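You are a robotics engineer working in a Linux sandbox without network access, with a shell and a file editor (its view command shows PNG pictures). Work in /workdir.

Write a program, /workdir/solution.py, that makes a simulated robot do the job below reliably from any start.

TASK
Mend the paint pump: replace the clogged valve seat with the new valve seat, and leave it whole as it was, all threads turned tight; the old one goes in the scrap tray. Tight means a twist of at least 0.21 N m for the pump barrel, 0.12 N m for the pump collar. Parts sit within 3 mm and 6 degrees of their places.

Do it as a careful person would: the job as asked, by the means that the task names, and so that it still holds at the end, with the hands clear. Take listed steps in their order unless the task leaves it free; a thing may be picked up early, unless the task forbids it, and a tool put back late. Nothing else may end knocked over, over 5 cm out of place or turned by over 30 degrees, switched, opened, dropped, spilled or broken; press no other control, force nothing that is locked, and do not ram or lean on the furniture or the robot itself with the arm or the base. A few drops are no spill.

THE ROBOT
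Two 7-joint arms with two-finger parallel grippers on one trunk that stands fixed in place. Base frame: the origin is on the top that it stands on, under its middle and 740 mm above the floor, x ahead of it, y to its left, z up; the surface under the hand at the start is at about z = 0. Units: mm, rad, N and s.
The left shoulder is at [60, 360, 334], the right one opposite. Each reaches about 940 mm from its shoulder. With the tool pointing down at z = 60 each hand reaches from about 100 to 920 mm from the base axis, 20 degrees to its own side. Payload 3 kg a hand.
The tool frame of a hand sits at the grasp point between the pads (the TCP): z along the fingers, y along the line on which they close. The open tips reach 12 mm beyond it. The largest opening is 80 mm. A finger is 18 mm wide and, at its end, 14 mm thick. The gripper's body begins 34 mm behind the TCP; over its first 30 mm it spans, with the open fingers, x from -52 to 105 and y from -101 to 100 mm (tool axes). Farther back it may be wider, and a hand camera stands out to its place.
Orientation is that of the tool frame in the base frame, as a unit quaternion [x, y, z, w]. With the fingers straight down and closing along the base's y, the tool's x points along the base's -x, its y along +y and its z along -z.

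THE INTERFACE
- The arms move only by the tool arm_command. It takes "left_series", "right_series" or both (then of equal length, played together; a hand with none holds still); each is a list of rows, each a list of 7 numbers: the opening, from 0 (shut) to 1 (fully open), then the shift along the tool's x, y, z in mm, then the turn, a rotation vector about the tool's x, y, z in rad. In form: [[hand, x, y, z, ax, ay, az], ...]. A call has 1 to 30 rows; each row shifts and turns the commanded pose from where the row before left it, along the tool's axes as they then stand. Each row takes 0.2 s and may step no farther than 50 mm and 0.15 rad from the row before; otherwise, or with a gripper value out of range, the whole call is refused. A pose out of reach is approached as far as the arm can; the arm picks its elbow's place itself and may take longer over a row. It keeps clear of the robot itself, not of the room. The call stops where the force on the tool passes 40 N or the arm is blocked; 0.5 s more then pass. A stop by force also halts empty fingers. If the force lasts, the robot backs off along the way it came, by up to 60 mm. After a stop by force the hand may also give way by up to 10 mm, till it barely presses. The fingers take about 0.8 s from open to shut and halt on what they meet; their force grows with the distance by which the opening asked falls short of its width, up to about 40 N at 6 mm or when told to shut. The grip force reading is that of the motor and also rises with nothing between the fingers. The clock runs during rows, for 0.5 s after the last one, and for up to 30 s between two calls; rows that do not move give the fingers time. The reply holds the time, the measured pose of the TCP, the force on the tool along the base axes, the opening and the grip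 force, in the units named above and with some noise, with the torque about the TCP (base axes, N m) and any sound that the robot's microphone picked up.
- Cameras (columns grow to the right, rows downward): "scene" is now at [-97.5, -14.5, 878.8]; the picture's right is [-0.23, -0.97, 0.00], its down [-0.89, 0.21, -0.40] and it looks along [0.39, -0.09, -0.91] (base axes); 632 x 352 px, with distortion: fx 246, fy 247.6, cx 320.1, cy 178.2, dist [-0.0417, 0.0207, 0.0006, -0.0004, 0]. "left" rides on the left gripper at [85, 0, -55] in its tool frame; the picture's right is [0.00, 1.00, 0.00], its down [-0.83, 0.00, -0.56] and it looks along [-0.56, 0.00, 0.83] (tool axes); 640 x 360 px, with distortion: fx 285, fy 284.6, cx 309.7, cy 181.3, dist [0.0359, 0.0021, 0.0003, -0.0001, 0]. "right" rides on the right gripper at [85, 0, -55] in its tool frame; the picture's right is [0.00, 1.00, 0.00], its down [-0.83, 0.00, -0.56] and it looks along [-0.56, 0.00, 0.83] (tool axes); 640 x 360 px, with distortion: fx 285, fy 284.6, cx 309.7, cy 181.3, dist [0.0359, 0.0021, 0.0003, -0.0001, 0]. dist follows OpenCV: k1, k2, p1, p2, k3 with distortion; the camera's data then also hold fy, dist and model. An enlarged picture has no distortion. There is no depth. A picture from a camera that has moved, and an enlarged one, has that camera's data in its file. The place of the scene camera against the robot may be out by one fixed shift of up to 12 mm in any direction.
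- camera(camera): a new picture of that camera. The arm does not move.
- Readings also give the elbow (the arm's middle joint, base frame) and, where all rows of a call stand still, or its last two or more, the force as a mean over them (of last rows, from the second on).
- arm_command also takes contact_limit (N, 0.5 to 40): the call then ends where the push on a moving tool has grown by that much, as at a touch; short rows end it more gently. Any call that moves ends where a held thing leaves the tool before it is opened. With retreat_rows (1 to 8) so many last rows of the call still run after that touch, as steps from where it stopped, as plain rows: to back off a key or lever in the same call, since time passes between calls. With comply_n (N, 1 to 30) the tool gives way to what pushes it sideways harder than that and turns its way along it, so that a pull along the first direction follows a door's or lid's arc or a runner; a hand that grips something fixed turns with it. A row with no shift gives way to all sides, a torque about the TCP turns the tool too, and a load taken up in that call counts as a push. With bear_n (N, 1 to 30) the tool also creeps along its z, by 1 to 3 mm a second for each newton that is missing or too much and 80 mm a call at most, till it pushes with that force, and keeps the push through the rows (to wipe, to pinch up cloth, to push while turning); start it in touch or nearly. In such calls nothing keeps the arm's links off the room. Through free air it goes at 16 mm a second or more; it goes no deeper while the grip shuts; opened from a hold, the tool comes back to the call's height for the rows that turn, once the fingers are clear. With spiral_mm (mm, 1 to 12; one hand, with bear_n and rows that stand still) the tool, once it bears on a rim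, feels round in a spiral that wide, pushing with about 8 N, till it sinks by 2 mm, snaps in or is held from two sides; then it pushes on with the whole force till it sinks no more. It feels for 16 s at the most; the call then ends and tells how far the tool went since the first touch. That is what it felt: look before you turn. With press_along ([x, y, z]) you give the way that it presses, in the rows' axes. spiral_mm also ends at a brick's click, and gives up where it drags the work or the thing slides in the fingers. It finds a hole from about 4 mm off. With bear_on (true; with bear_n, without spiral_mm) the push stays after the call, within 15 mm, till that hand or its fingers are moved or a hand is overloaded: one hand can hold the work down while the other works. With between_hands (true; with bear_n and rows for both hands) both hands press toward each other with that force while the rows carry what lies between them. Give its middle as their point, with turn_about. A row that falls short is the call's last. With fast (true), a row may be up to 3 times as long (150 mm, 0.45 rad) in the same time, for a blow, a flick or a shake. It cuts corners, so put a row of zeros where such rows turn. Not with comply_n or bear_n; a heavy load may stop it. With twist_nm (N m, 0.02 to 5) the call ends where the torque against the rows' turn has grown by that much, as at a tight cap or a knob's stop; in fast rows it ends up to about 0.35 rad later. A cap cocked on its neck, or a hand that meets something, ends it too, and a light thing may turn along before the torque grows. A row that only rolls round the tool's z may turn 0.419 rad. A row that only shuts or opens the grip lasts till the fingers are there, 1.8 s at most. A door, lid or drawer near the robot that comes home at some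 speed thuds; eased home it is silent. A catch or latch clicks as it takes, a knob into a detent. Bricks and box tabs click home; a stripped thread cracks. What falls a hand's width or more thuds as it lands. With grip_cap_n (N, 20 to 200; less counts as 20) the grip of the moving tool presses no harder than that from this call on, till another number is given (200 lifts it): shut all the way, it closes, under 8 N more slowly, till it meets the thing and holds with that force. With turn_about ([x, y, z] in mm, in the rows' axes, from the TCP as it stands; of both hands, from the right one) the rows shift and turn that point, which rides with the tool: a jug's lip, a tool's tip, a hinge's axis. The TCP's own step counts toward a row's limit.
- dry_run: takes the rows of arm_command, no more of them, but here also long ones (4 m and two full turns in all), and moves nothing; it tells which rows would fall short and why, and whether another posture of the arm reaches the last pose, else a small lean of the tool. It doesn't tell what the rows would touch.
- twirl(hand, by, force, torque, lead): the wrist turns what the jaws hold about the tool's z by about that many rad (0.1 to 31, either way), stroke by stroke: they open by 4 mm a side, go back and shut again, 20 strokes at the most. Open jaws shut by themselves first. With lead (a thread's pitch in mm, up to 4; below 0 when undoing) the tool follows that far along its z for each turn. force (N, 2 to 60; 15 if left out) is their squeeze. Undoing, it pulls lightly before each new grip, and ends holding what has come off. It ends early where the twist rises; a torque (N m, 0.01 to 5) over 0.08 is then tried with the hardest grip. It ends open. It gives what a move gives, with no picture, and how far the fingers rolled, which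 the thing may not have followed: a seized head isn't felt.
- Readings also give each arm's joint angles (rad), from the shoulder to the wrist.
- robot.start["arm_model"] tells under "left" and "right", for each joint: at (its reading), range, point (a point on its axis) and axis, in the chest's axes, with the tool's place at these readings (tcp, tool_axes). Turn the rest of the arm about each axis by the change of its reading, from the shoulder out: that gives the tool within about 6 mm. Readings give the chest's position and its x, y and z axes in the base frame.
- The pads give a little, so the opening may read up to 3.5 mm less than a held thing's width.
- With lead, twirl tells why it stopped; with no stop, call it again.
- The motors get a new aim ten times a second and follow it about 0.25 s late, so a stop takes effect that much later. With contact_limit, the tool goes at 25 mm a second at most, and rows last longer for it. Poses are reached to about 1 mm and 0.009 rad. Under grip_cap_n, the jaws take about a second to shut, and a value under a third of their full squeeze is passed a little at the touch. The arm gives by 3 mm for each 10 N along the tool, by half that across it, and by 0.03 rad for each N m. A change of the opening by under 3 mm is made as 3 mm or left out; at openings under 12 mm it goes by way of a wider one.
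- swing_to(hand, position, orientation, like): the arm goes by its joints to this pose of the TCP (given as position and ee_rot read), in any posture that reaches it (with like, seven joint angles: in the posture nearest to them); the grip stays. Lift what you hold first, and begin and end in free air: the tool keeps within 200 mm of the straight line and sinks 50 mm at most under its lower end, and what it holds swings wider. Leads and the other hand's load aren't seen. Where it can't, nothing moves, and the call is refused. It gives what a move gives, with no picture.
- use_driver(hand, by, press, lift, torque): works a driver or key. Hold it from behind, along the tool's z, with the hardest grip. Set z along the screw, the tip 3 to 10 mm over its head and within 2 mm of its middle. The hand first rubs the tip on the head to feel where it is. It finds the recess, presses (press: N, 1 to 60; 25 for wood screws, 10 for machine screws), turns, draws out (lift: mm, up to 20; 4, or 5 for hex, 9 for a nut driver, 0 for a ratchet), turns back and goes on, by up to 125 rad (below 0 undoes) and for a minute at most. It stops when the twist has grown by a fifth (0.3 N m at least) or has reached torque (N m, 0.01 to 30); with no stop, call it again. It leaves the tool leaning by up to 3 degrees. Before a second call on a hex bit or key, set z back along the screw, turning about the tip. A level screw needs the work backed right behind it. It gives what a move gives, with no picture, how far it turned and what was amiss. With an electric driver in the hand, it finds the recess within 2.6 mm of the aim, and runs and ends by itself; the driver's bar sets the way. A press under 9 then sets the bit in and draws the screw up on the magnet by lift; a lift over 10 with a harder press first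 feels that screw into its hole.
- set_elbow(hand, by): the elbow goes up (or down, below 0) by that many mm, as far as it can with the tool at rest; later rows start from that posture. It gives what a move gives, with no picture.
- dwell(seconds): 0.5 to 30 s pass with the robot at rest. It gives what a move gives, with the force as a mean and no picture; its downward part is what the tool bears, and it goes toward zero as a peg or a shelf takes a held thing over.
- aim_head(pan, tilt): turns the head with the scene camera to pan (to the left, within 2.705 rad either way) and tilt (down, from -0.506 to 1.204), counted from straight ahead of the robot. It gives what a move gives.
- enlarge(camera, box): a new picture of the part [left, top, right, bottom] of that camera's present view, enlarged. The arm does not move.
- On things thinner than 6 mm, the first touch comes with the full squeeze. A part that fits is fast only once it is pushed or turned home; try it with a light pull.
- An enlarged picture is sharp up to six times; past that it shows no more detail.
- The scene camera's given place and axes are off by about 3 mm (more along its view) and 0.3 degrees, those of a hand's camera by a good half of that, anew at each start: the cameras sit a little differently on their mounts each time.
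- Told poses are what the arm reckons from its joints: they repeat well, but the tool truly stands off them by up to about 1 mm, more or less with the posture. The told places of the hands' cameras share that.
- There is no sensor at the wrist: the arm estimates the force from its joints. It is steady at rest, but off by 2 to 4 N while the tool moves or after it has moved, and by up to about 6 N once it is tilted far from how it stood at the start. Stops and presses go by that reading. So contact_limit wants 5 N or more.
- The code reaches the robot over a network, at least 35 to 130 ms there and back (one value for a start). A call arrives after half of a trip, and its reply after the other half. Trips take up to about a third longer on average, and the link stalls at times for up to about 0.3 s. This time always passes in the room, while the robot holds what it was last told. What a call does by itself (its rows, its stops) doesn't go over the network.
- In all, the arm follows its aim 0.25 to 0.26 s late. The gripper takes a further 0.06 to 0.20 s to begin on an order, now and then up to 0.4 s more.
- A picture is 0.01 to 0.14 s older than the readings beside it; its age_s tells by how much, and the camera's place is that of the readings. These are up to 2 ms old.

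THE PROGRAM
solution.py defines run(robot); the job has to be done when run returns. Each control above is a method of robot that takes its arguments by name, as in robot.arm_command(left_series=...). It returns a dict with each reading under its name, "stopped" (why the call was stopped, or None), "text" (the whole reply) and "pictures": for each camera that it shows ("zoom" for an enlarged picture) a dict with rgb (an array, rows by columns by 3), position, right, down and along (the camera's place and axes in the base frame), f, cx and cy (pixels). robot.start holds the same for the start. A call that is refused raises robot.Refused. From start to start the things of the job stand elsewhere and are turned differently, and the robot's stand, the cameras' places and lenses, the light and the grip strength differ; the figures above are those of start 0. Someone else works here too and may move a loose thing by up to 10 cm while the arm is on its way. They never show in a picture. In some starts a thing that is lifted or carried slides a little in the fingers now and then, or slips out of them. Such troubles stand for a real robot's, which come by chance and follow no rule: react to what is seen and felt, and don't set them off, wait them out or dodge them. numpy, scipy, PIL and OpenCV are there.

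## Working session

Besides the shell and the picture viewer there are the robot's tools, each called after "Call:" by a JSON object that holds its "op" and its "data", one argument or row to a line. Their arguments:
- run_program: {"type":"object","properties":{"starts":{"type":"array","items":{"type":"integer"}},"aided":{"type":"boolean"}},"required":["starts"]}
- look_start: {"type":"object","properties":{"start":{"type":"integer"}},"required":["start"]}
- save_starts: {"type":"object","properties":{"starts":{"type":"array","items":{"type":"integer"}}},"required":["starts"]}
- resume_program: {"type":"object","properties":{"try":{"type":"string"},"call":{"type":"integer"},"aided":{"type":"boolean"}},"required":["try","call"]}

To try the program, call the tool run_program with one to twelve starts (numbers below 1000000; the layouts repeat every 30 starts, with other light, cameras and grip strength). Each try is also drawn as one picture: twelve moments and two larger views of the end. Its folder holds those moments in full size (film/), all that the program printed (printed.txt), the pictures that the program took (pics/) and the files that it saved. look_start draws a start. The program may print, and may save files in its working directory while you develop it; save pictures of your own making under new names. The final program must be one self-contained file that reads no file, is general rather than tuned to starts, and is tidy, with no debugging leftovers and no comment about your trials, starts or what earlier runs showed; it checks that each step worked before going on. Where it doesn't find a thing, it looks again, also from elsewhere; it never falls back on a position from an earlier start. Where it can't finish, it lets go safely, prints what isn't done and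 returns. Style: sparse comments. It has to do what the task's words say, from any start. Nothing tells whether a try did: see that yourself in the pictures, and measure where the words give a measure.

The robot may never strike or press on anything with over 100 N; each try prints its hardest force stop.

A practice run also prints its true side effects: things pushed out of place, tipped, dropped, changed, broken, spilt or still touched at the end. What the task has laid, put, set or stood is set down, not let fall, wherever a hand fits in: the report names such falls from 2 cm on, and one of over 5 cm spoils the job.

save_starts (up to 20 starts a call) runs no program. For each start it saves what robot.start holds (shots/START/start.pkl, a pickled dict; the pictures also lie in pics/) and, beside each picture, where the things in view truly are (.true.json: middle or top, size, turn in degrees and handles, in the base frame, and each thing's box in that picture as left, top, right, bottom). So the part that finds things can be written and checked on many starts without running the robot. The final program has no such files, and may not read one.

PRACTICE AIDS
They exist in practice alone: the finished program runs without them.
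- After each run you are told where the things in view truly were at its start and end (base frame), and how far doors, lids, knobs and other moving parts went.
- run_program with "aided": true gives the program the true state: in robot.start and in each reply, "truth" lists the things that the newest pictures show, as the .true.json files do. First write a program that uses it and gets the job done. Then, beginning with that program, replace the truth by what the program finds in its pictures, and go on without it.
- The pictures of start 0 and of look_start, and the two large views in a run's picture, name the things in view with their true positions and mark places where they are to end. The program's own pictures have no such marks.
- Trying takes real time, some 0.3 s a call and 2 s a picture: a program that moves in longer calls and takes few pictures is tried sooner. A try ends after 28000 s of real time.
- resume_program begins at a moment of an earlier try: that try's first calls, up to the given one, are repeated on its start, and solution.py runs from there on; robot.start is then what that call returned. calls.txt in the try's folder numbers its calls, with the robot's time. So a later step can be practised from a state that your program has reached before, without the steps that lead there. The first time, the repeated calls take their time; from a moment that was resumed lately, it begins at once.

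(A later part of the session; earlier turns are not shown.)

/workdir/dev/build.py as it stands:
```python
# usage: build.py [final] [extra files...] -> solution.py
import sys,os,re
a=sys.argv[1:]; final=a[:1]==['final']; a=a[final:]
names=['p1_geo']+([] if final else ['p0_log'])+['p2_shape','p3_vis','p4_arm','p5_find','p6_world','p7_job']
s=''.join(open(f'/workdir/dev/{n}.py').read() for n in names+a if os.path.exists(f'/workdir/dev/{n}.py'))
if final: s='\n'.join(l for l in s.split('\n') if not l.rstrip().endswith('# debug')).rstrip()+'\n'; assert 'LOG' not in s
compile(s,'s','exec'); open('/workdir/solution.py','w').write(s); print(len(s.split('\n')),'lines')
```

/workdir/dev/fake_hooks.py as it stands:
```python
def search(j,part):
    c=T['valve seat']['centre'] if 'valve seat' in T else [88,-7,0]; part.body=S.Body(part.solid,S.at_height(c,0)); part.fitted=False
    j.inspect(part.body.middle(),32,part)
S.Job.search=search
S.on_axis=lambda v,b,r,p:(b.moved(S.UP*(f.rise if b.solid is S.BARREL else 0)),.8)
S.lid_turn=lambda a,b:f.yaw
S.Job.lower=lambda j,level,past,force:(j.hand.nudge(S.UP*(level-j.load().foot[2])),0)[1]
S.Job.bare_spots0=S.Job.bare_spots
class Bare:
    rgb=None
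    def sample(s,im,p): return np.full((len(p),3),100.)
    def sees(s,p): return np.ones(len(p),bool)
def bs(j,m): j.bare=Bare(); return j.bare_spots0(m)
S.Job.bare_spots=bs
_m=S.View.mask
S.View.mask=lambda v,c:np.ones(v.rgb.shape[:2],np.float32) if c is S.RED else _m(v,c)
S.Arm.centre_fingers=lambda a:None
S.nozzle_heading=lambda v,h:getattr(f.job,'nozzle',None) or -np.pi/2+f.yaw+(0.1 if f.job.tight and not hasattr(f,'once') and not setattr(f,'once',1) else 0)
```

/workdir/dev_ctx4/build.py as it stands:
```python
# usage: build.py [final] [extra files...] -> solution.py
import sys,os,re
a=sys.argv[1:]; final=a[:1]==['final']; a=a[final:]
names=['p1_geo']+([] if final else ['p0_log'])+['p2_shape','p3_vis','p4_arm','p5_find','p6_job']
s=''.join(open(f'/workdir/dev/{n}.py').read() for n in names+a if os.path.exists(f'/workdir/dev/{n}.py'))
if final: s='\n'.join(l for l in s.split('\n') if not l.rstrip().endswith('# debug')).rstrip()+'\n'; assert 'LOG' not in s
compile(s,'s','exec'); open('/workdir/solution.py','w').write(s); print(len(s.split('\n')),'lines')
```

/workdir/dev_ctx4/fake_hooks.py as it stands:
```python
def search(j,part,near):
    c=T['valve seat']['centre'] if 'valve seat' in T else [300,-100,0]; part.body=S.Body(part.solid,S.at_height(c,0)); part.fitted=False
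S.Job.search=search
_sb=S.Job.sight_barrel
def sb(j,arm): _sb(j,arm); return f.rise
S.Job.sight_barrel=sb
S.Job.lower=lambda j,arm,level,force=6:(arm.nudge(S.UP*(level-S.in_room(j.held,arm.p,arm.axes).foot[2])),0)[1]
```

```bash
cd /workdir && python3 dev/build.py && time (OMP_NUM_THREADS=1 python3 dev/fake.py 3 2>&1 | tail -25)
```

```text
1985 lines
Done: the new seat is fitted, the threads are tight and the old seat is in the tray.
3 ok calls 245 sim 600 cpu 17 strokes l [ 70 150] parking [350 330] 700 cag l [75 0 0] pop l [60 0 0] old l [60 0 0] new l [135 -9 -9] pop l [195 0 0] cag l [195 0 0] barrel l [70 65]
real	0m17.772s
user	0m16.340s
sys	0m1.440s
```

Call:
{"op": "run_program", "data": {
  "starts": [3]
}}

```text
start 3: the program ran to its end; ended at 789 s after 535 calls; force stops 0; side effects: none; picture: runs/034_start3/film.png
truly, at the start (base frame, mm): valve seat middle [416.0, 18.0, 10.0], turned 115.0 degrees; pump plunger middle [350.0, 150.0, 236.0], turned -90.0 degrees; pump barrel middle [350.0, 150.0, 178.0], turned -90.0 degrees; pump collar middle [350.0, 150.0, 222.0], turned -90.0 degrees; pump head middle [350.0, 129.0, 270.0], turned -90.0 degrees; pump scrap top [161.0, 1.0, 4.0], turned 46.0 degrees; leaflet middle [604.0, 67.0, 133.0], turned -93.0 degrees; paint tub middle [350.0, 150.0, 72.0], turned -90.0 degrees
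truly, at the end (base frame, mm): valve seat middle [351.0, 152.0, 146.0], turned 167.0 degrees; pump plunger middle [351.0, 153.0, 236.0], turned -98.0 degrees; pump barrel middle [351.0, 152.0, 178.0], turned 47.0 degrees; pump collar middle [351.0, 152.0, 222.0], turned 47.0 degrees; pump head middle [348.0, 132.0, 270.0], turned -98.0 degrees; clogged valve seat middle [160.0, 0.0, 14.0], turned -3.0 degrees; pump scrap top [161.0, 1.0, 4.0], turned 46.0 degrees
Done: the new seat is fitted, the threads are tight and the old seat is in the tray.
```

```bash
cd /workdir && cat dev/p4_arm.py && cat dev/p0_log.py
```

```text
HAND = np.vstack([Slab([(-24, 24), (-101, 101), (-100, -34)]).skin(16),
                  Slab([(-52, -28), (-16, 16), (-87, -46)]).skin(14),
                  Slab([(-11, 11), (-22, 22), (-15, 15)], np.array([93, 0, -69]), turn([0, -0.6, 0])).skin(14),
                  Slab([(28, 82), (-12, 12), (-97, -75)]).skin(20)])


def fingers(width, origin=np.zeros(3), axes=LEVEL):
    return [Slab([x, sorted(side * (width / 2 + np.array(y))), z], origin, axes) for side in (1, -1)
            for x, y, z in (((-9, 9), (0, 14), (-12, 12)), ((-10, 10), (4, 28), (-34, -12)))]


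def pose_at(p, side, tilt=0.0):
    return np.array([*p[:3], side, tilt], float)


def shifted(pose, shift):
    return pose_at(pose[:3] + shift, *pose[3:])


def backed(pose, distance):
    return shifted(pose, -distance * tool_down(*pose[3:])[:, 2])


class Arm:
    """One arm. A pose is the tool's place, the side its hand leans to, and its tilt."""

    def __init__(self, robot, name):
        self.robot, self.name = robot, name
        model, chest = robot.start['arm_model'][name], np.array(robot.start['chest position'])
        self.zero, self.limits = np.array(model['at']), np.array(model['range'])
        self.pivots, self.lines = np.array(model['point']) + chest, [unit(a) for a in model['axis']]
        self.tcp, self.tool = np.array(model['tcp']) + chest, np.array(model['tool_axes']).T
        self.base = at_height(self.pivots[0], 0)
        outward = np.sign(self.base[1])
        self.rest = pose_at(self.base + [240, 270 * outward, 450], outward * np.pi / 4)
        self.rest_joints = self.solve(self.rest)
        self.at_rest = self.bulk(self.rest_joints)
        self.opening, self.load, self.held_width = 1.0, np.zeros((0, 3)), 0.0
        self.calm, self.offset = True, np.zeros(3)
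        self.read(robot.start)
        self.camera = Camera(robot, name)
        self.camera.take_frame(self.p, self.axes)

    def read(self, reply):
        def get(key):
            return np.array(reply[f'{self.name}_{key}'], float)
        self.axes = Rotation.from_quat(get('ee_rot')).as_matrix()
        self.p = get('position') + self.axes @ self.offset
        self.joints, self.width = get('joint angles'), float(get('grip_width'))
        self.force, self.torque = get('force'), get('ft_torque')
        side = bearing(self.axes[:, 1]) - np.pi / 2
        self.pose = pose_at(self.p, side, np.arctan2(-self.axes[:, 2] @ toward(side), -self.axes[2, 2]))
        return reply

    def chain(self, joints):
        axes, shift, pivots, lines = LEVEL, np.zeros(3), [], []
        for pivot, line, angle in zip(self.pivots, self.lines, joints - self.zero):
            pivots.append(axes @ pivot + shift)
            lines.append(axes @ line)
            axes = axes @ turn(line * angle)
            shift = pivots[-1] - axes @ pivot
        return axes @ self.tcp + shift, axes @ self.tool, np.array(pivots), np.array(lines)

    def solve(self, pose, seed=None, margin=0.1):
        """Joint angles for a pose, with the elbow up, or None."""
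        middle, half = self.limits.mean(1), np.ptp(self.limits, axis=1) / 2
        if seed is None:
            sense, out = np.sign(self.lines[0][2]), bearing(pose[:3] - self.base)
            seed = [sense * out, 0.2, 0, 2.3, 0, 0.7, wrap(sense * (out - pose[3]) - middle[6]) + middle[6]]
        q, goal = np.array(seed, float), tool_down(*pose[3:])
        for _ in range(25):
            p, axes, pivots, lines = self.chain(q)
            miss = np.r_[(pose[:3] - p) / 300, turn_vector(goal @ axes.T)]
            if norm(miss) < 2e-3:
                return q if (np.abs(q - middle) < half - margin).all() and q[3] > 0.9 else None
            slope = np.vstack([np.cross(lines, p - pivots).T / 300, lines.T])
            ease = -0.1 * ((q - middle) / half) ** 5 - 0.3 * q * (np.arange(7) == 2)
            step = ease + slope.T @ np.linalg.solve(slope @ slope.T + 1e-4 * np.eye(6), miss - slope @ ease)
            q += step * min(1, 0.5 / np.abs(step).max())
        return None

    def links(self, joints):
        """The wrist and the forearm."""
        p, axes, pivots, lines = self.chain(joints)
        flange = np.array([(0, 0, -130), (-50, 0, -140), (0, 0, -170), (0, 0, -212)]) @ axes.T + p
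        wrist = pivots[5] + np.outer([0, 55, -55], lines[5])
        forearm = np.linspace(pivots[5], pivots[3], 6)[1:-1]
        return Balls(np.vstack([flange, wrist, forearm]), np.array([52, 45, 52, 52, 60, 52, 52, 68, 68, 68, 68]))

    def bulk(self, joints):
        """The whole arm, as the other one has to keep clear of it."""
        (p, axes, pivots, _), links = self.chain(joints), self.links(joints)
        hand = np.array([(0, -60, -50), (0, 60, -50), (70, 0, -65), (0, 0, -10)]) @ axes.T + p
        return Balls(np.vstack([links.centres, hand, pivots[1:4]]), np.r_[links.radii, 70, 70, 55, 45, 140, 110, 110])

    def hull(self, width):
        return np.vstack([HAND, *(f.skin(12) for f in fingers(width))])

    def gap(self, pose, joints, hull, obstacles):
        links = self.links(joints)
        points = np.vstack([hull @ tool_down(*pose[3:]).T + pose[:3], links.centres])
        radii = np.r_[np.zeros(len(hull)), links.radii]
        return min((o.gap(points) - radii).min() for o in obstacles)

    def room(self, poses, hull, obstacles, margin=0.15, joints=None):
        """Least clearance over poses that follow one another; very low if one is out of reach."""
        least = np.inf
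        for pose in poses:
            joints = self.solve(pose, joints, margin)
            if joints is None:
                return -1000.0
            least = min(least, self.gap(pose, joints, hull, obstacles))
            if least < 0:
                break
        return least

    def sweep(self, a, b):
        """Poses from a to b, swinging round the arm's base."""
        ends = np.array([[norm((p[:3] - self.base)[:2]), bearing(p[:3] - self.base), *p[2:]] for p in (a, b)])
        change = np.abs(ends[1] - ends[0])
        length = norm(change[:3] * [1, ends[:, 0].max(), 1])
        count = int(np.ceil(max(length / 35, norm(change[3:]) / 0.13, 1e-9)))
        return [pose_at(self.base + r * toward(angle) + UP * z, side, tilt)
                for r, angle, z, side, tilt in np.linspace(*ends, count + 1)[1:]]

    def detours(self, start, goal):
        yield [start, goal]
        for z in range(int(max(start[2], goal[2])) + 20, 470, 45):
            yield [start, *(shifted(p, UP * (z - p[2])) for p in (start, goal)), goal]
        chance = np.random.default_rng(0)
        for _ in range(200):
            ups = [p + np.r_[max(340 - p[2], 0) * chance.uniform() * np.r_[chance.normal(0, 0.35, 2), 1],
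                             chance.normal(0, 0.25), -p[4] * chance.uniform()] for p in (start, goal)]
            out = np.mean([bearing(p[:3] - self.base) for p in ups]) + chance.normal(0, 0.4)
            hub = self.base + toward(out) * chance.uniform(330, 600) + UP * chance.uniform(300, 480)
            yield [start, ups[0], pose_at(hub, (start[3] + goal[3]) / 2), ups[1], goal]

    def routes(self, goal, obstacles):
        end = self.solve(goal)
        if end is None:
            return
        hull, start = np.vstack([self.hull(self.width), self.load]), self.pose
        ends = [(p, min(self.gap(p, q, hull, obstacles), 7) - 2) for p, q in ((start, self.joints), (goal, end))]
        sense = np.sign(self.lines[0][2])
        side = start[3] + sense * (end[0] - self.joints[0] - end[6] + self.joints[6])
        side += wrap(goal[3] - side)
        ways_round = [side] + [s for s in (side - TAU, side + TAU) if abs(s - start[3]) < 5.5]
        for stops in chain(*zip(*(self.detours(start, pose_at(goal, s, goal[4])) for s in ways_round))):
            path, joints = [p for a, b in zip(stops, stops[1:]) for p in self.sweep(a, b)], self.joints
            for pose in path:
                joints = self.solve(pose, joints, margin=0.03)
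                need = min(15, *(gap + 0.1 * norm((pose - p)[:2]) for p, gap in ends))
                if joints is None or self.gap(pose, joints, hull, obstacles) < need:
                    break
            else:
                yield path

    def can_follow(self, path):
        p, axes, rows = self.p, self.axes, []
        for pose in path[::-1 - len(path) // 30][::-1]:
            ahead = tool_down(*pose[3:])
            rows.append([self.opening, *map(float, np.r_[(pose[:3] - p) @ axes, turn_vector(axes.T @ ahead)])])
            p, axes = pose[:3], ahead
        text = self.robot.dry_run(**{self.name + '_series': rows})['text']
        if 'fall short' in text: LOG('DRY', path[-1], text[:200])  # debug
        return 'fall short' not in text

    def command(self, rows, **options):
        series = [[self.opening, *map(float, row)] for row in rows]
        reply = self.read(self.robot.arm_command(**{self.name + '_series': series}, **options))
        LOG.step(self, reply, len(rows), options)  # debug
        self.calm = False
        self.check_grip()
        return reply

    def pause(self):
        if not self.calm:
            self.read(self.robot.dwell(seconds=0.5))
            self.calm = True
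            self.check_grip()

    def check_grip(self):
        if self.width < self.held_width - 3:
            self.held_width = 0.0
            raise Failed(f'a part slipped from the {self.name} hand')

    def move(self, *poses, step=40.0, **options):
        """Go through the poses in straight lines; True if the arm was stopped on the way."""
        ahead = [(pose[:3] - axes @ self.offset, axes) for pose in poses for axes in [tool_down(*pose[3:])]]
        for _ in range(len(ahead) + 20):
            p, axes, rows = self.p - self.axes @ self.offset, self.axes, []
            while ahead and len(rows) < 30:
                shift, spin = ahead[0][0] - p, turn_vector(axes.T @ ahead[0][1])
                count = np.ceil(max(norm(shift) / step, norm(spin) / 0.145, 1e-9) - 1e-6)
                if count <= 1:
                    count, ahead = 1, ahead[1:]
                rows.append(np.r_[shift @ axes, spin] / count)
                p, axes = p + shift / count, axes @ turn(spin / count)
            if self.command(rows, **options)['stopped']:
                return True
            if not ahead:
                break
        return False

    def go(self, *poses, step=40.0):
        if self.move(*poses, step=step) or norm(self.p - poses[-1][:3]) > 12:
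            raise Failed(f'the {self.name} arm was held up')

    def nudge(self, shift, step=4.0, **options):
        """Shift the tool without turning it; True if it was stopped on the way."""
        count = int(np.clip(np.ceil(norm(shift) / step), 1, 30))
        return bool(self.command([np.r_[shift @ self.axes / count, 0, 0, 0]] * count, **options)['stopped'])

    def settle(self, pose, within=0.4, point=np.zeros(3)):
        """Bring a point of the tool to where the pose has it."""
        axes = tool_down(*pose[3:])
        for k in range(6):
            self.pause()
            miss = pose[:3] - self.p + (axes - self.axes) @ point
            if norm(miss) > 4 or norm(turn_vector(self.axes.T @ axes)) > 0.013 + 0.002 * k:
                self.go(pose, step=15)
            elif norm(miss * [1, 1, 0.5]) > within + 0.04 * k:
                self.nudge(0.75 * miss)
            else:
                break

    def travel(self, goal, obstacles):
        """False, with no move, if there is no clear way."""
        path = next(filter(self.can_follow, islice(self.routes(goal, obstacles), 8)), None)
        if path:
            self.go(*path)
            self.settle(goal, 2.5)
        return bool(path)

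    def tuck_elbow(self):
        if self.joints[2] > 0.1:
            turned = Rotation.from_matrix(tool_down(*self.rest[3:])).as_quat()
            self.read(self.robot.swing_to(hand=self.name, position=self.rest[:3].tolist(), orientation=turned.tolist(),
                                          like=self.rest_joints.tolist()))
            LOG('   tuck', self.name, self.joints, self.p)  # debug

    def open(self, width):
        self.opening, self.load, self.held_width = min(1.0, width / 80), self.load[:0], 0.0
        self.command([np.zeros(6)])

    def shut(self):
        self.opening = 0.0
        self.command([np.zeros(6)])
        return self.width

    def look(self, point, radius):
        """An enlarged picture round a point."""
        self.pause()
        view = self.camera.enlarge((point - self.p) @ self.axes + self.offset, radius)
        view.blockers = fingers(self.width - 2, self.p, self.axes)
        return view

    def centre_fingers(self):
        """Put the tool's point on the plane about which the open fingers look alike."""
        view = self.look(self.p + 5 * self.axes[:, 2], 45)
        y, z = np.meshgrid(np.arange(3, 17, 0.2) + self.width / 2, np.arange(-2.0, 11))
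        face, light = np.dstack([np.full_like(y, 9), y, z]), view.soft.mean(2)

        def symmetry(shift):
            a, b = (np.diff(view.sample(light, self.p + (face * [1, k, 1] + shift) @ self.axes.T)) for k in (1, -1))
            return (a * b).sum() / (norm(a) * norm(b) + 1e-9)

        shift = max(grid((0, 1), (-3, 3, 0.05), (0, 1)), key=symmetry)
        LOG('fingers', self.name, shift[1], symmetry(shift))  # debug
        if symmetry(shift) > 0.6:
            self.offset, self.p = self.offset + shift, self.p + self.axes @ shift

import pickle, time
np.set_printoptions(precision=2, suppress=True, linewidth=200)
class Log:
    def __init__(s): s.shots=[]; s.tag=''; s.T={}; s.t=0; s.job=None
    def __call__(s,*a):
        with open('log.txt','a') as f: print(f'{s.t:6.1f}',*a,file=f)
    def note(s,r):
        s.t=r.get('time_s',s.t)
        for o in r.get('truth') or []: s.T[o['name']]=o
    def step(s,a,r,n,opt):
        s.note(r)
        extra=[l[:140] for l in r['text'].split('\n') if not l.startswith(('left_','right_','chest','head pan','time_s','left joints','right joints'))]
        s(f"    . {a.name[0]} n={n} p={a.p.round(1)} s={np.degrees(a.pose[3:]).round(1)} w={a.width} f={a.force} tz={a.torque[2]} q3={a.joints[2]:.2f}",opt or '',extra or '')
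    def shot(s,cam,r):
        s.note(r); p=dict(r['pictures']['zoom']); p['png']=cv2.imencode('.jpg',p.pop('rgb'),[1,97])[1]
        d=dict(tag=s.tag,cam=cam,pic=p,truth=r.get('truth'),t=s.t,read={k:v for k,v in r.items() if k.startswith(cam)})
        s.shots.append(1)
        with open('shots.pkl','ab') as f: pickle.dump(d,f)
        s(f'    shot {len(s.shots)-1} {cam} {s.tag}')
    def truth(s,*names):
        return [(n,s.T[n]['centre'],s.T[n].get('yaw'),s.T[n].get('tilt')) for n in names if n in s.T and 'centre' in s.T[n]]
    def part(s,p):
        return s.truth({'old seat':'clogged valve seat','new seat':'valve seat','barrel':'pump barrel'}.get(p.name) or {'poppet':'steel poppet','cage':'poppet cage'}.get(p.name,p.name))
    def where(s):
        import traceback,sys
        return [f'{f.name}:{f.lineno}' for f in traceback.extract_tb(sys.exc_info()[2])][1:]
LOG=Log()
```

```bash
cd /workdir && cat dev/lg.sh; grep -E "stroke|TROUBLE|PLAN|set on|nozzle" runs/034_start3/log.txt | cut -c1-160
```

```text
#!/bin/bash
# lg.sh run [from-pattern] [lines]  (no arm steps)
grep -v " \. [lr] n=" /workdir/runs/$1/log.txt | grep -v " shot " | sed 's/np.float64//g; s/  */ /g; s/pump //g; s/paint //g; s/\.0\b//g' | sed -n "/${2:-.}/,\$p" | head -${3:-400} | cut -c1-${W:-170}
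  61.2 scene mount [ -1.82  -5.77 -10.34  -0.    -0.     0.  ] nozzle -1.5673241124172461
  85.0 PLAN strokes l [ 70. 150.]
 112.7 stroke [25.8 -0.3  0.2] rise 0.28 0.42
 133.7 stroke [150.    0.    0.3] rise 1.57 1.68
 154.8 stroke [150.    0.    0.3] rise 2.81 2.78
 175.0 stroke [150.    0.1   0.4] rise 4.12 4.27
 196.3 stroke [150.   -0.1   0.3] rise 5.41 5.48
 217.9 stroke [150.   -0.1   0.3] rise 6.63 6.58
 239.3 stroke [150.    0.1   0.3] rise 7.81 7.65
 260.8 stroke [150.    0.    0.3] rise 9.04 8.99
 284.3 PLAN parking [350. 330.] 70.0
 296.1    nozzle -89.8308679976262
 301.5 PLAN cag l [75.  0.  0.]
 326.5 PLAN pop l [75.  0.  0.]
 349.5 PLAN old l [60.  0.  0.]
 394.1 PLAN new l [150.  -9.  -9.]
 426.4 PLAN pop l [195.   0.   0.]
 457.7 PLAN cag l [195.   0.   0.]
 501.8 PLAN barrel l [70. 65.]
 504.0    nozzle -89.61858688787613
 544.7 barrel set on 9.40622240051178
 559.2 stroke [-150.    -0.1    0.1] rise 8.05 7.79
 582.7 stroke [-150.    -0.2    0.2] rise 6.74 6.59
 601.7 stroke [-150.     0.     0.2] rise 5.43 5.3
 623.1 stroke [-150.     0.     0.2] rise 4.23 4.33
 649.1 stroke [-150.    -0.1    0.1] rise 2.93 2.82
 668.9 stroke [-150.    -0.     0.1] rise 1.64 1.54
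 683.2 stroke [-64.5   0.    0.1] rise 1.17 1.34
 693.9 stroke [-17.2   0.2   0.3] rise 1.09 1.25
 706.4 stroke [-17.2  -0.1   0.2] rise 0.95 0.94
 716.9 stroke [-17.2   0.1   0.3] rise 0.78 0.72
 729.5 stroke [-17.2  -0.1   0.2] rise 0.64 0.65
 740.8 stroke [-17.2   0.1   0.2] rise 0.52 0.56
 752.1 stroke [-17.2   0.1   0.3] rise 0.38 0.4
 765.0 stroke [-17.2  -0.6  -0.3] rise 0.25 0.28
 776.1 stroke [-17.2  -7.   -7.2] rise 0.2 0.29
 781.5     shot 74 left nozzle
 781.5    nozzle [-98.17  -7.73 -89.8 ] [  0.28   1.05 255.35] 0.79 []
```

View /workdir/runs/034_start3/film.png

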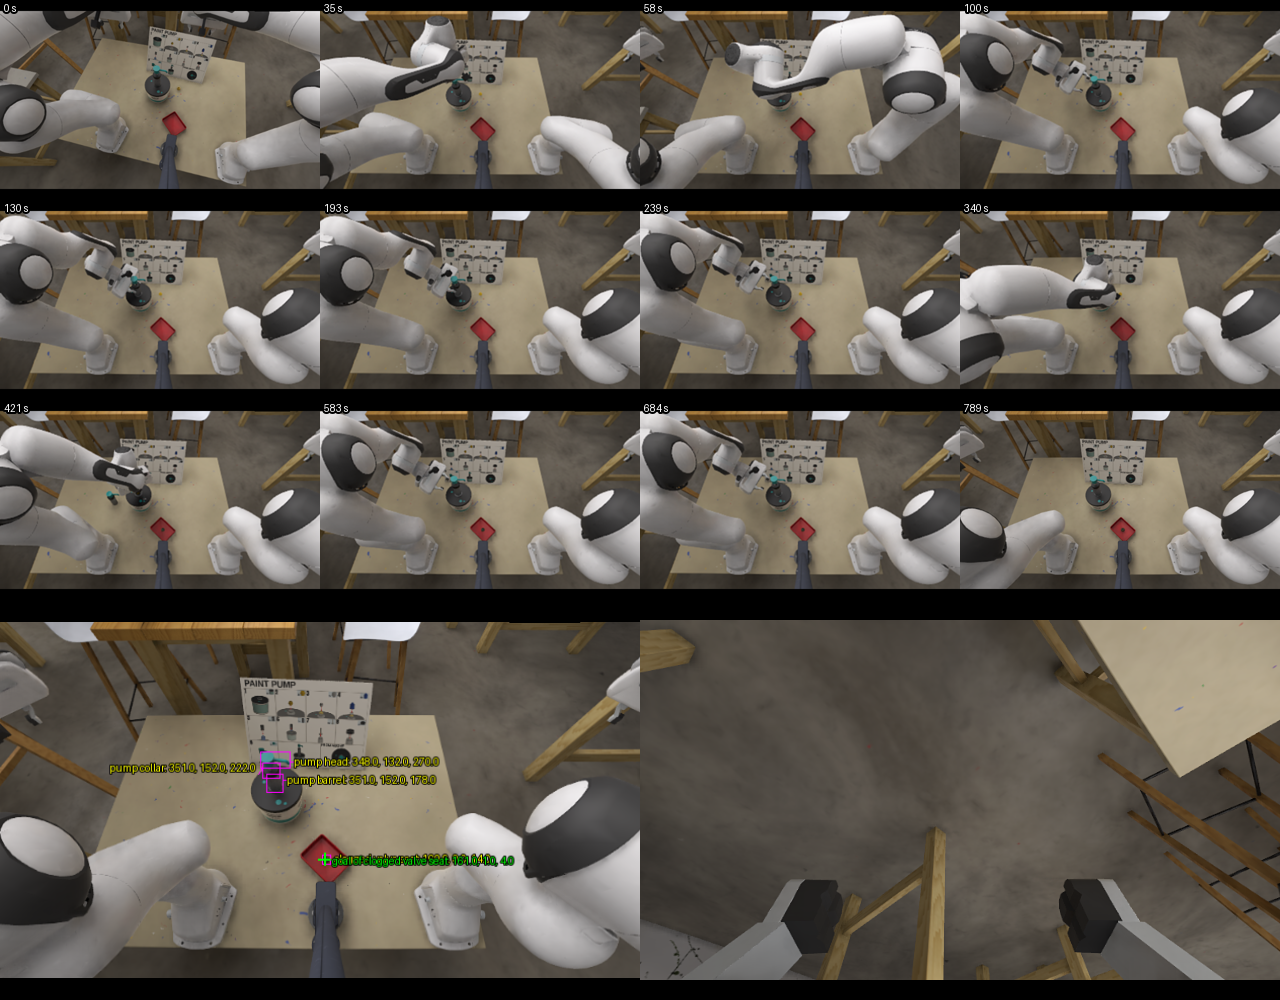

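```bash
cd /workdir && cp solution.py /tmp/sol_034.py && (OMP_NUM_THREADS=1 nohup python3 dev/fuzz.py any 0 80 > /tmp/fuzz_any.txt 2>&1 &) ; sleep 1; cat dev/fuzz.py | head -70
```

```text
"""Planner fuzz: one loose part at a random place/pose -> insert. usage: fuzz.py mode seed0 n   (mode: up | any)"""
import sys,os,time,traceback,numpy as np
sys.path.insert(0,'/workdir/dev')
import fake; from fake import S,Fake
from multiprocessing import Pool
def setup(n,rng):
    f=Fake(n); T=f.T; S.LOG.shot=lambda *a:None
    S.fit=lambda scene,spread,r=0:np.zeros(len(spread))
    S.View.match=lambda v,b,shifts=np.zeros((1,3)),slack=0:.8-.001*np.linalg.norm(shifts,axis=1)-.01*abs(np.sin(S.lean(b.axes)))
    S.Job.likeness=lambda j,v,p,b:.8
    exec(open('/workdir/dev/fake_hooks.py').read(),dict(S=S,f=f,T=T,np=np))
    S.place=lambda v,b,r:(b.moved([*rng.normal(0,.4,2),0]) if b.solid is not S.TUB else b,.8)
    j=f.job=S.Job(f); j.withdraw(*j.arms) if 0 else 0
    j.set_tub(S.at_height((T.get('paint tub') or T['pump barrel'])['centre'],0)); j.tub_place=j.tub.foot
    j.bounds.append(S.Slab([(400,2000),(-2000,2000),(0,2000)],j.tub.foot))
    hl=np.radians(T['leaflet']['yaw']+90); j.leaflet=S.leaflet_slabs(S.at_height(T['leaflet']['centre'],0)-96.5*S.toward(hl),hl)
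    tr=T.get('pump scrap') or T['scrap tray']; j.tray=(S.at_height(tr.get('centre') or tr['top'],0),np.radians(tr['yaw']))
    j.nozzle=j.first_nozzle=-np.pi/2
    j.withdraw(*j.arms)
    j.new.body=S.Body(S.SEAT,S.at_height(T['valve seat']['centre'] if 'valve seat' in T else [88,-7,0],0))
    j.plan_strokes(); foot,_=j.parking(j.wrench); j.barrel.fitted=j.head.fitted=False; j.set_loose_barrel(S.Body(S.BARREL,foot))
    for p in j.parts[2:]: p.fitted=False
    a=rng.uniform(0,6.3); j.cage.body=S.Body(S.CAGE,j.tub.at(124)+54*S.toward(a)); j.spring.body=S.Body(S.SPRING,j.cage.body.at(27))
    j.poppet.body=S.Body(S.POPPET,j.tub.at(124)+54*S.toward(a+2.4)); j.old.body=S.Body(S.SEAT,S.at_height(j.tray[0],4))
    cmd=f.arm_command
    def noisy(**kw):
        for k in kw:
            if k.endswith('_series') and np.abs(np.array(kw[k])[:,1:]).sum()>1e-6 and np.linalg.norm(kw[k][-1][1:4])<48:
                kw[k]=[list(r) for r in kw[k]]; kw[k][-1][1:4]=list(np.array(kw[k][-1][1:4])+rng.normal(0,.35,3))
        return cmd(**kw)
    f.arm_command=noisy
    def shut(arm):
        arm.opening=0.0; w=max(arm.width-14.5,9); f.w[arm.name]=w; arm.command([np.zeros(6)]); return w
    S.Arm.shut=shut
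    def lower(j,level,past,force):
        j.hand.nudge(S.UP*(level-j.load().skin()[:,2].min())); return 0
    S.Job.lower=lower
    def rel(j,body,way,_r=S.Job.release):
        p=j.carried[0]; _r(j,body,way); f.last=(p,p.body)
    S.Job.release=rel
    def search(j,part):
        b=f.last[1]; t=min(part.tilts,key=lambda t:abs(t-S.lean(b.axes))); piv=np.mean(part.mark)
        part.body=S.resting(part.solid,piv,j.ground(b.at(piv)),t,S.bearing(b.axes[:,2])); j.withdraw(*j.arms)
    S.Job.search=search
    return f,j
def one(a):
    mode,seed=a; rng=np.random.default_rng(seed); n=seed%20
    os.makedirs(f'/tmp/fuzz/{seed}',exist_ok=True); os.chdir(f'/tmp/fuzz/{seed}'); open('log.txt','w').close(); t=time.time()
    if mode=='s2': n=2
    f,j=setup(n,rng); part=j.new if mode!='any' else [j.new,j.poppet,j.cage,j.spring][seed//20%4]
    for p in (j.new,j.poppet,j.cage,j.spring):
        if p is part: break
        j.fit_in(p)
    if part is j.cage: j.spring.body=S.Body(S.SPRING,j.cage.body.foot)
    c=j.new.body.foot if part is j.new and mode!='any' else j.tub.foot; part.body=None
    while True:
        p=c+rng.uniform(0,100 if mode=='up' else 260)*S.toward(rng.uniform(0,6.3)); 
        if mode=='s2': p=np.array([107,-32,0.]); break
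        p=j.ground(p); r=S.norm((p-j.tub.foot)[:2])
        if p[0]>40 and (min(o.gap((p+S.UP*(12 if p[2]<60 else 24))[None])[0] for o in j.things() if p[2]<60 or o is not j.tub)>16) and (38<r<68 or r>95): break
    tilt=rng.choice(part.tilts) if mode=='any' else 0
    part.body=S.resting(part.solid,np.mean(part.mark),p,tilt,rng.uniform(0,6.3))
    head=f'{seed} L{n} {part.name[:3]} {p.round()} t{np.degrees(tilt):.0f}'
    open('log.txt','w').close()
    try:
        out=''
        for k in range(4):
            try:
                if k: j.withdraw(*j.arms); j.empty_hand(); j.find_lost(); j.plan_strokes()
                j.insert(part); out+='ok'; break
```

Call:
{"op": "run_program", "data": {
  "starts": [38,39,40,41,42,43,44,45,46,47,48,49]
}}

```text
start 38: the program ran to its end; ended at 821 s after 545 calls; force stops 0; side effects: none; picture: runs/035_start38/film.png
truly, at the start (base frame, mm): valve seat middle [272.0, -28.0, 10.0], turned 150.0 degrees; pump barrel middle [350.0, 100.0, 178.0], turned -90.0 degrees; pump collar middle [350.0, 100.0, 222.0], turned -90.0 degrees; pump head middle [350.0, 79.0, 270.0], turned -90.0 degrees; pump scrap top [330.0, -179.0, 4.0], turned 143.0 degrees; leaflet middle [612.0, -47.0, 133.0], turned -81.0 degrees; scrap tray middle [330.0, -179.0, 14.0], turned 143.0 degrees
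truly, at the end (base frame, mm): pump plunger middle [350.0, 100.0, 236.0], turned -92.0 degrees; pump barrel middle [350.0, 100.0, 178.0], turned 53.0 degrees; pump collar middle [350.0, 100.0, 222.0], turned 53.0 degrees; pump head middle [349.0, 79.0, 270.0], turned -92.0 degrees; clogged valve seat middle [331.0, -182.0, 14.0], turned -101.0 degrees; pump scrap top [330.0, -179.0, 4.0], turned 143.0 degrees
Done: the new seat is fitted, the threads are tight and the old seat is in the tray.

start 39: the program ran to its end; ended at 804 s after 569 calls; force stops 0; side effects: none; picture: runs/035_start39/film.png
truly, at the start (base frame, mm): valve seat middle [243.0, -29.0, 10.0], turned -175.0 degrees; pump barrel middle [350.0, 100.0, 178.0], turned -90.0 degrees; pump collar middle [350.0, 100.0, 222.0], turned -90.0 degrees; pump head middle [350.0, 79.0, 270.0], turned -90.0 degrees; pump scrap top [289.0, -176.0, 4.0], turned -111.0 degrees; leaflet middle [582.0, -235.0, 133.0], turned -84.0 degrees; paint tub middle [350.0, 100.0, 72.0], turned -90.0 degrees
truly, at the end (base frame, mm): pump plunger middle [352.0, 102.0, 236.0], turned -95.0 degrees; pump barrel middle [352.0, 102.0, 178.0], turned 52.0 degrees; pump collar middle [352.0, 102.0, 222.0], turned 52.0 degrees; pump head middle [350.0, 82.0, 270.0], turned -95.0 degrees; clogged valve seat middle [289.0, -181.0, 14.0], turned -120.0 degrees; pump scrap top [289.0, -176.0, 4.0], turned -111.0 degrees
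Done: the new seat is fitted, the threads are tight and the old seat is in the tray.

start 40: the program ran to its end; ended at 887 s after 580 calls; force stops 0; side effects: none; picture: runs/035_start40/film.png
truly, at the start (base frame, mm): valve seat middle [116.0, -48.0, 10.0], turned -39.0 degrees; pump barrel middle [200.0, 100.0, 178.0], turned -90.0 degrees; pump collar middle [200.0, 100.0, 222.0], turned -90.0 degrees; pump head middle [200.0, 79.0, 270.0], turned -90.0 degrees; pump scrap top [186.0, -194.0, 4.0], turned -106.0 degrees; table easel middle [816.0, 448.0, 605.0], turned 175.0 degrees; leaflet middle [451.0, -212.0, 133.0], turned -94.0 degrees
truly, at the end (base frame, mm): pump plunger middle [201.0, 99.0, 236.0], turned -93.0 degrees; pump barrel middle [201.0, 100.0, 178.0], turned 111.0 degrees; pump collar middle [201.0, 100.0, 222.0], turned 111.0 degrees; pump head middle [200.0, 79.0, 270.0], turned -93.0 degrees; clogged valve seat middle [189.0, -193.0, 14.0], turned 15.0 degrees; pump scrap top [186.0, -194.0, 4.0], turned -106.0 degrees
Done: the new seat is fitted, the threads are tight and the old seat is in the tray.

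start 41: the program ran to its end; ended at 837 s after 576 calls; force stops 0; side effects: none; picture: runs/035_start41/film.png
truly, at the start (base frame, mm): valve seat middle [302.0, -81.0, 10.0], turned 18.0 degrees; pump barrel middle [300.0, 100.0, 178.0], turned -90.0 degrees; pump collar middle [300.0, 100.0, 222.0], turned -90.0 degrees; pump head middle [300.0, 79.0, 270.0], turned -90.0 degrees; pump scrap top [104.0, -114.0, 4.0], turned -179.0 degrees; leaflet middle [572.0, -69.0, 133.0], turned -85.0 degrees; paint tub middle [300.0, 100.0, 72.0], turned -90.0 degrees
truly, at the end (base frame, mm): pump plunger middle [302.0, 99.0, 236.0], turned -101.0 degrees; pump barrel middle [302.0, 99.0, 178.0], turned -168.0 degrees; pump collar middle [302.0, 99.0, 222.0], turned -168.0 degrees; pump head middle [298.0, 79.0, 270.0], turned -101.0 degrees; clogged valve seat middle [104.0, -114.0, 14.0], turned 45.0 degrees; pump scrap top [104.0, -114.0, 4.0], turned -179.0 degrees
Done: the new seat is fitted, the threads are tight and the old seat is in the tray.

start 42: the program ran to its end; ended at 882 s after 579 calls; force stops 0; side effects: none; picture: runs/035_start42/film.png
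truly, at the start (base frame, mm): valve seat middle [180.0, -14.0, 10.0], turned -137.0 degrees; pump barrel middle [300.0, 150.0, 178.0], turned -90.0 degrees; pump collar middle [300.0, 150.0, 222.0], turned -90.0 degrees; pump head middle [300.0, 129.0, 270.0], turned -90.0 degrees; pump scrap top [175.0, -168.0, 4.0], turned -91.0 degrees; leaflet middle [532.0, -7.0, 133.0], turned -90.0 degrees
truly, at the end (base frame, mm): pump plunger middle [303.0, 150.0, 236.0], turned -95.0 degrees; pump barrel middle [303.0, 150.0, 178.0], turned 47.0 degrees; pump collar middle [303.0, 150.0, 222.0], turned 48.0 degrees; pump head middle [301.0, 129.0, 270.0], turned -95.0 degrees; clogged valve seat middle [171.0, -171.0, 14.0], turned -90.0 degrees; pump scrap top [175.0, -168.0, 4.0], turned -91.0 degrees
Done: the new seat is fitted, the threads are tight and the old seat is in the tray.

start 43: the program ran to its end; ended at 759 s after 519 calls; force stops 0; side effects: none; picture: runs/035_start43/film.png
truly, at the start (base frame, mm): valve seat middle [213.0, 39.0, 10.0], turned 139.0 degrees; pump barrel middle [350.0, 150.0, 178.0], turned -90.0 degrees; pump collar middle [350.0, 150.0, 222.0], turned -90.0 degrees; pump head middle [350.0, 129.0, 270.0], turned -90.0 degrees; pump scrap top [148.0, -90.0, 4.0], turned -5.0 degrees; leaflet middle [602.0, -3.0, 133.0], turned -79.0 degrees
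truly, at the end (base frame, mm): pump plunger middle [352.0, 150.0, 236.0], turned -95.0 degrees; pump barrel middle [351.0, 150.0, 178.0], turned 51.0 degrees; pump collar middle [351.0, 150.0, 222.0], turned 51.0 degrees; pump head middle [350.0, 130.0, 270.0], turned -95.0 degrees; clogged valve seat middle [146.0, -90.0, 14.0], turned -165.0 degrees; pump scrap top [148.0, -90.0, 4.0], turned -5.0 degrees
Done: the new seat is fitted, the threads are tight and the old seat is in the tray.

start 44: the program ran to its end; ended at 1054 s after 718 calls; force stops 0; side effects: none; picture: runs/035_start44/film.png
truly, at the start (base frame, mm): valve seat middle [169.0, 149.0, 10.0], turned 70.0 degrees; pump barrel middle [300.0, 150.0, 178.0], turned -90.0 degrees; pump collar middle [300.0, 150.0, 222.0], turned -90.0 degrees; pump head middle [300.0, 129.0, 270.0], turned -90.0 degrees; pump scrap top [136.0, -111.0, 4.0], turned -38.0 degrees; paint tub middle [300.0, 150.0, 72.0], turned -90.0 degrees; leaflet middle [509.0, -181.0, 133.0], turned -74.0 degrees
truly, at the end (base frame, mm): pump plunger middle [300.0, 152.0, 236.0], turned -94.0 degrees; pump barrel middle [300.0, 152.0, 178.0], turned 37.0 degrees; pump collar middle [300.0, 152.0, 222.0], turned 37.0 degrees; pump head middle [298.0, 131.0, 270.0], turned -94.0 degrees; clogged valve seat middle [133.0, -113.0, 14.0], turned -104.0 degrees; pump scrap top [136.0, -111.0, 4.0], turned -38.0 degrees
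Done: the new seat is fitted, the threads are tight and the old seat is in the tray.

start 45: the program ran to its end; ended at 688 s after 487 calls; force stops 0; side effects: none; picture: runs/035_start45/film.png
truly, at the start (base frame, mm): valve seat middle [245.0, -48.0, 10.0], turned -139.0 degrees; pump barrel middle [350.0, 100.0, 178.0], turned -90.0 degrees; pump collar middle [350.0, 100.0, 222.0], turned -90.0 degrees; pump head middle [350.0, 79.0, 270.0], turned -90.0 degrees; pump scrap top [358.0, -179.0, 4.0], turned -83.0 degrees; leaflet middle [616.0, -71.0, 133.0], turned -98.0 degrees; easel back leg middle [953.0, 301.0, 553.0], turned to -0.0 degrees (shut 0.0, open 30.0); scrap tray middle [358.0, -179.0, 14.0], turned -83.0 degrees; table easel middle [966.0, 448.0, 605.0], turned 175.0 degrees
truly, at the end (base frame, mm): valve seat middle [350.0, 99.0, 146.0], turned -139.0 degrees; poppet cage middle [350.0, 99.0, 165.0], turned -91.0 degrees; spring middle [350.0, 99.0, 189.0], turned -91.0 degrees; pump barrel middle [448.0, 279.0, 20.0], turned 137.0 degrees; pump collar middle [422.0, 243.0, 21.0], turned 138.0 degrees; pump head middle [423.0, 211.0, 15.0], turned -36.0 degrees; clogged valve seat middle [361.0, -181.0, 14.0], turned -103.0 degrees; pump scrap top [358.0, -179.0, 4.0], turned -83.0 degrees
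truly, parts that move: easel back leg turns from 0 (shut) to 30 (open) degrees: -0 at the start, -0 to -0 on the way, -0 at the end
Not done: the barrel cannot be reached; the pump is not whole; the threads are not known to be tight

start 46: the program ran to its end; ended at 858 s after 526 calls; force stops 0; side effects: none; picture: runs/035_start46/film.png
truly, at the start (base frame, mm): valve seat middle [134.0, -16.0, 10.0], turned -70.0 degrees; pump barrel middle [250.0, 100.0, 178.0], turned -90.0 degrees; pump collar middle [250.0, 100.0, 222.0], turned -90.0 degrees; pump head middle [250.0, 79.0, 270.0], turned -90.0 degrees; pump scrap top [216.0, -154.0, 4.0], turned 57.0 degrees; leaflet middle [461.0, -194.0, 133.0], turned -94.0 degrees; paint tub middle [250.0, 100.0, 72.0], turned -90.0 degrees; easel back leg middle [853.0, 301.0, 553.0], turned to -0.0 degrees (shut 0.0, open 30.0)
truly, at the end (base frame, mm): pump plunger middle [250.0, 100.0, 236.0], turned -90.0 degrees; pump barrel middle [250.0, 100.0, 178.0], turned 55.0 degrees; pump collar middle [250.0, 100.0, 222.0], turned 55.0 degrees; pump head middle [250.0, 79.0, 270.0], turned -90.0 degrees; clogged valve seat middle [211.0, -155.0, 14.0], turned -88.0 degrees; pump scrap top [216.0, -154.0, 4.0], turned 57.0 degrees
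truly, parts that move: easel back leg turns from 0 (shut) to 30 (open) degrees: -0 at the start, -0 to -0 on the way, -0 at the end
Done: the new seat is fitted, the threads are tight and the old seat is in the tray.

start 47: the program ran to its end; ended at 854 s after 575 calls; force stops 0; side effects: none; picture: runs/035_start47/film.png
truly, at the start (base frame, mm): valve seat middle [344.0, -12.0, 10.0], turned -113.0 degrees; pump barrel middle [300.0, 150.0, 178.0], turned -90.0 degrees; pump collar middle [300.0, 150.0, 222.0], turned -90.0 degrees; pump head middle [300.0, 129.0, 270.0], turned -90.0 degrees; pump scrap top [328.0, -185.0, 4.0], turned -64.0 degrees; leaflet middle [555.0, 61.0, 133.0], turned -100.0 degrees
truly, at the end (base frame, mm): pump plunger middle [301.0, 151.0, 236.0], turned -99.0 degrees; pump barrel middle [302.0, 150.0, 178.0], turned 40.0 degrees; pump collar middle [302.0, 150.0, 222.0], turned 40.0 degrees; pump head middle [298.0, 130.0, 270.0], turned -99.0 degrees; clogged valve seat middle [331.0, -185.0, 14.0], turned -88.0 degrees; pump scrap top [328.0, -185.0, 4.0], turned -64.0 degrees
Done: the new seat is fitted, the threads are tight and the old seat is in the tray.

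start 48: the program ran to its end; ended at 871 s after 585 calls; force stops 0; side effects: none; picture: runs/035_start48/film.png
truly, at the start (base frame, mm): valve seat middle [318.0, 24.0, 10.0], turned -119.0 degrees; pump barrel middle [300.0, 150.0, 178.0], turned -90.0 degrees; pump collar middle [300.0, 150.0, 222.0], turned -90.0 degrees; pump head middle [300.0, 129.0, 270.0], turned -90.0 degrees; pump scrap top [165.0, -95.0, 4.0], turned -118.0 degrees; leaflet middle [557.0, -15.0, 133.0], turned -100.0 degrees
truly, at the end (base frame, mm): pump plunger middle [302.0, 151.0, 236.0], turned -97.0 degrees; pump barrel middle [302.0, 152.0, 178.0], turned 44.0 degrees; pump collar middle [302.0, 152.0, 222.0], turned 44.0 degrees; pump head middle [299.0, 131.0, 270.0], turned -97.0 degrees; clogged valve seat middle [162.0, -97.0, 14.0], turned -87.0 degrees; pump scrap top [165.0, -95.0, 4.0], turned -118.0 degrees
Done: the new seat is fitted, the threads are tight and the old seat is in the tray.

start 49: the program ran to its end; ended at 777 s after 549 calls; force stops 0; side effects: none; picture: runs/035_start49/film.png
truly, at the start (base frame, mm): valve seat middle [202.0, -108.0, 10.0], turned 68.0 degrees; pump barrel middle [350.0, 150.0, 178.0], turned -90.0 degrees; pump collar middle [350.0, 150.0, 222.0], turned -90.0 degrees; pump head middle [350.0, 129.0, 270.0], turned -90.0 degrees; pump scrap top [336.0, -103.0, 4.0], turned -111.0 degrees; leaflet middle [590.0, -70.0, 133.0], turned -85.0 degrees; paint tub middle [350.0, 150.0, 72.0], turned -90.0 degrees
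truly, at the end (base frame, mm): pump plunger middle [353.0, 152.0, 236.0], turned -98.0 degrees; pump barrel middle [353.0, 153.0, 178.0], turned 49.0 degrees; pump collar middle [353.0, 153.0, 222.0], turned 49.0 degrees; pump head middle [350.0, 132.0, 270.0], turned -98.0 degrees; clogged valve seat middle [336.0, -105.0, 14.0], turned -103.0 degrees; pump scrap top [336.0, -103.0, 4.0], turned -111.0 degrees
Done: the new seat is fitted, the threads are tight and the old seat is in the tray.
```

```bash
cd /workdir; grep -c TROUBLE runs/035_*/log.txt; grep -h TROUBLE runs/035_*/log.txt | cut -c1-220; cat /tmp/fuzz_any.txt | cut -c1-170 | grep -v " ok" | head -40; wc -l /tmp/fuzz_any.txt
```

```text
runs/035_start38/log.txt:0
runs/035_start39/log.txt:0
runs/035_start40/log.txt:0
runs/035_start41/log.txt:0
runs/035_start42/log.txt:0
runs/035_start43/log.txt:0
runs/035_start44/log.txt:0
runs/035_start45/log.txt:6
runs/035_start46/log.txt:0
runs/035_start47/log.txt:0
runs/035_start48/log.txt:0
runs/035_start49/log.txt:0
 524.0 TROUBLE the barrel has shifted in the fingers ['mend:1909', 'put_on_barrel:1814']
 554.3 TROUBLE the barrel is not where it was ['empty_hand:1942', 'park:1753', 'sight_parked:1158']
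 592.1 TROUBLE the barrel cannot be reached ['mend:1899', 'move_barrel:1795']
 619.9 TROUBLE the barrel cannot be reached ['mend:1899', 'move_barrel:1795']
 645.6 TROUBLE the barrel cannot be reached ['mend:1899', 'move_barrel:1795']
 671.7 TROUBLE the barrel cannot be reached ['mend:1899', 'move_barrel:1795']
16 L16 new [343. 163.   0.] t90 FAIL (eat cannot be stood up) (eat cannot be stood up) (eat cannot be stood up) (eat cannot be stood up)  cpu 49 kes l [ 50 150] kes l [ 5
27 L7 pop [336. 200. 124.] t180 FAIL (pet cannot be stood up) (pet cannot be stood up) (pet cannot be stood up) (pet cannot be stood up)  cpu 529 r [120 0 0] r [0 0 0] l 
28 L8 pop [ 376. -129.    0.] t180 FAIL (pet cannot be stood up) (pet cannot be stood up) (pet cannot be stood up) (pet cannot be stood up)  cpu 538 r [60 17 17] l [15 26
31 L11 pop [247. -11.   0.] t180 FAIL (pet cannot be stood up) (pet cannot be stood up) (pet cannot be stood up) (pet cannot be stood up)  cpu 592 l [ 75 -26 -26] l [0 0 
32 L12 pop [193. 253.   0.] t0 FAIL (ppet cannot be reached) (ppet cannot be reached) (ppet cannot be reached) (ppet cannot be reached)  cpu 196 kes l [ 60 150] kes l [ 6
36 L16 pop [332.  37.   0.] t180 FAIL (pet cannot be stood up) (pet cannot be stood up) (pet cannot be stood up) (pet cannot be stood up)  cpu 437 e r [-40 0] kes l [ 40 
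37 L17 pop [456. 222.   0.] t180 FAIL (pet cannot be stood up) (pet cannot be stood up) (pet cannot be stood up) (pet cannot be stood up)  cpu 389 e r [-35 -20] kes l [ 5
39 L19 pop [469. 318.   0.] t180 FAIL (pet cannot be stood up) (pet cannot be stood up) (pet cannot be stood up) (pet cannot be stood up)  cpu 493 l [270 -30 -30] l [ 0 1
43 L3 cag [165.  35.   4.] t180 FAIL (age cannot be stood up) (age cannot be stood up) (age cannot be stood up) (age cannot be stood up)  cpu 658 l [315 17 17] l [0 0 0] 
50 L10 cag [220. 352.   0.] t0 FAIL (cage cannot be reached) (cage cannot be reached) (cage cannot be reached) (cage cannot be reached)  cpu 163 kes r [ 50 140] kes r [ 5
51 L11 cag [314.  44. 124.] t180 FAIL (age cannot be stood up) (age cannot be stood up) (age cannot be stood up) (age cannot be stood up)  cpu 749 l [255 0 0] l [0 0 0] l
52 L12 cag [152. 130.   0.] t180 FAIL (age cannot be stood up) (age cannot be stood up) (age cannot be stood up) (age cannot be stood up)  cpu 468 e r [40 0] kes l [60 30
54 L14 cag [418. 215.   0.] t180 FAIL (age cannot be stood up) (age cannot be stood up) (age cannot be stood up) (age cannot be stood up)  cpu 148 kes l [60 70] kes l [60
57 /tmp/fuzz_any.txt
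```

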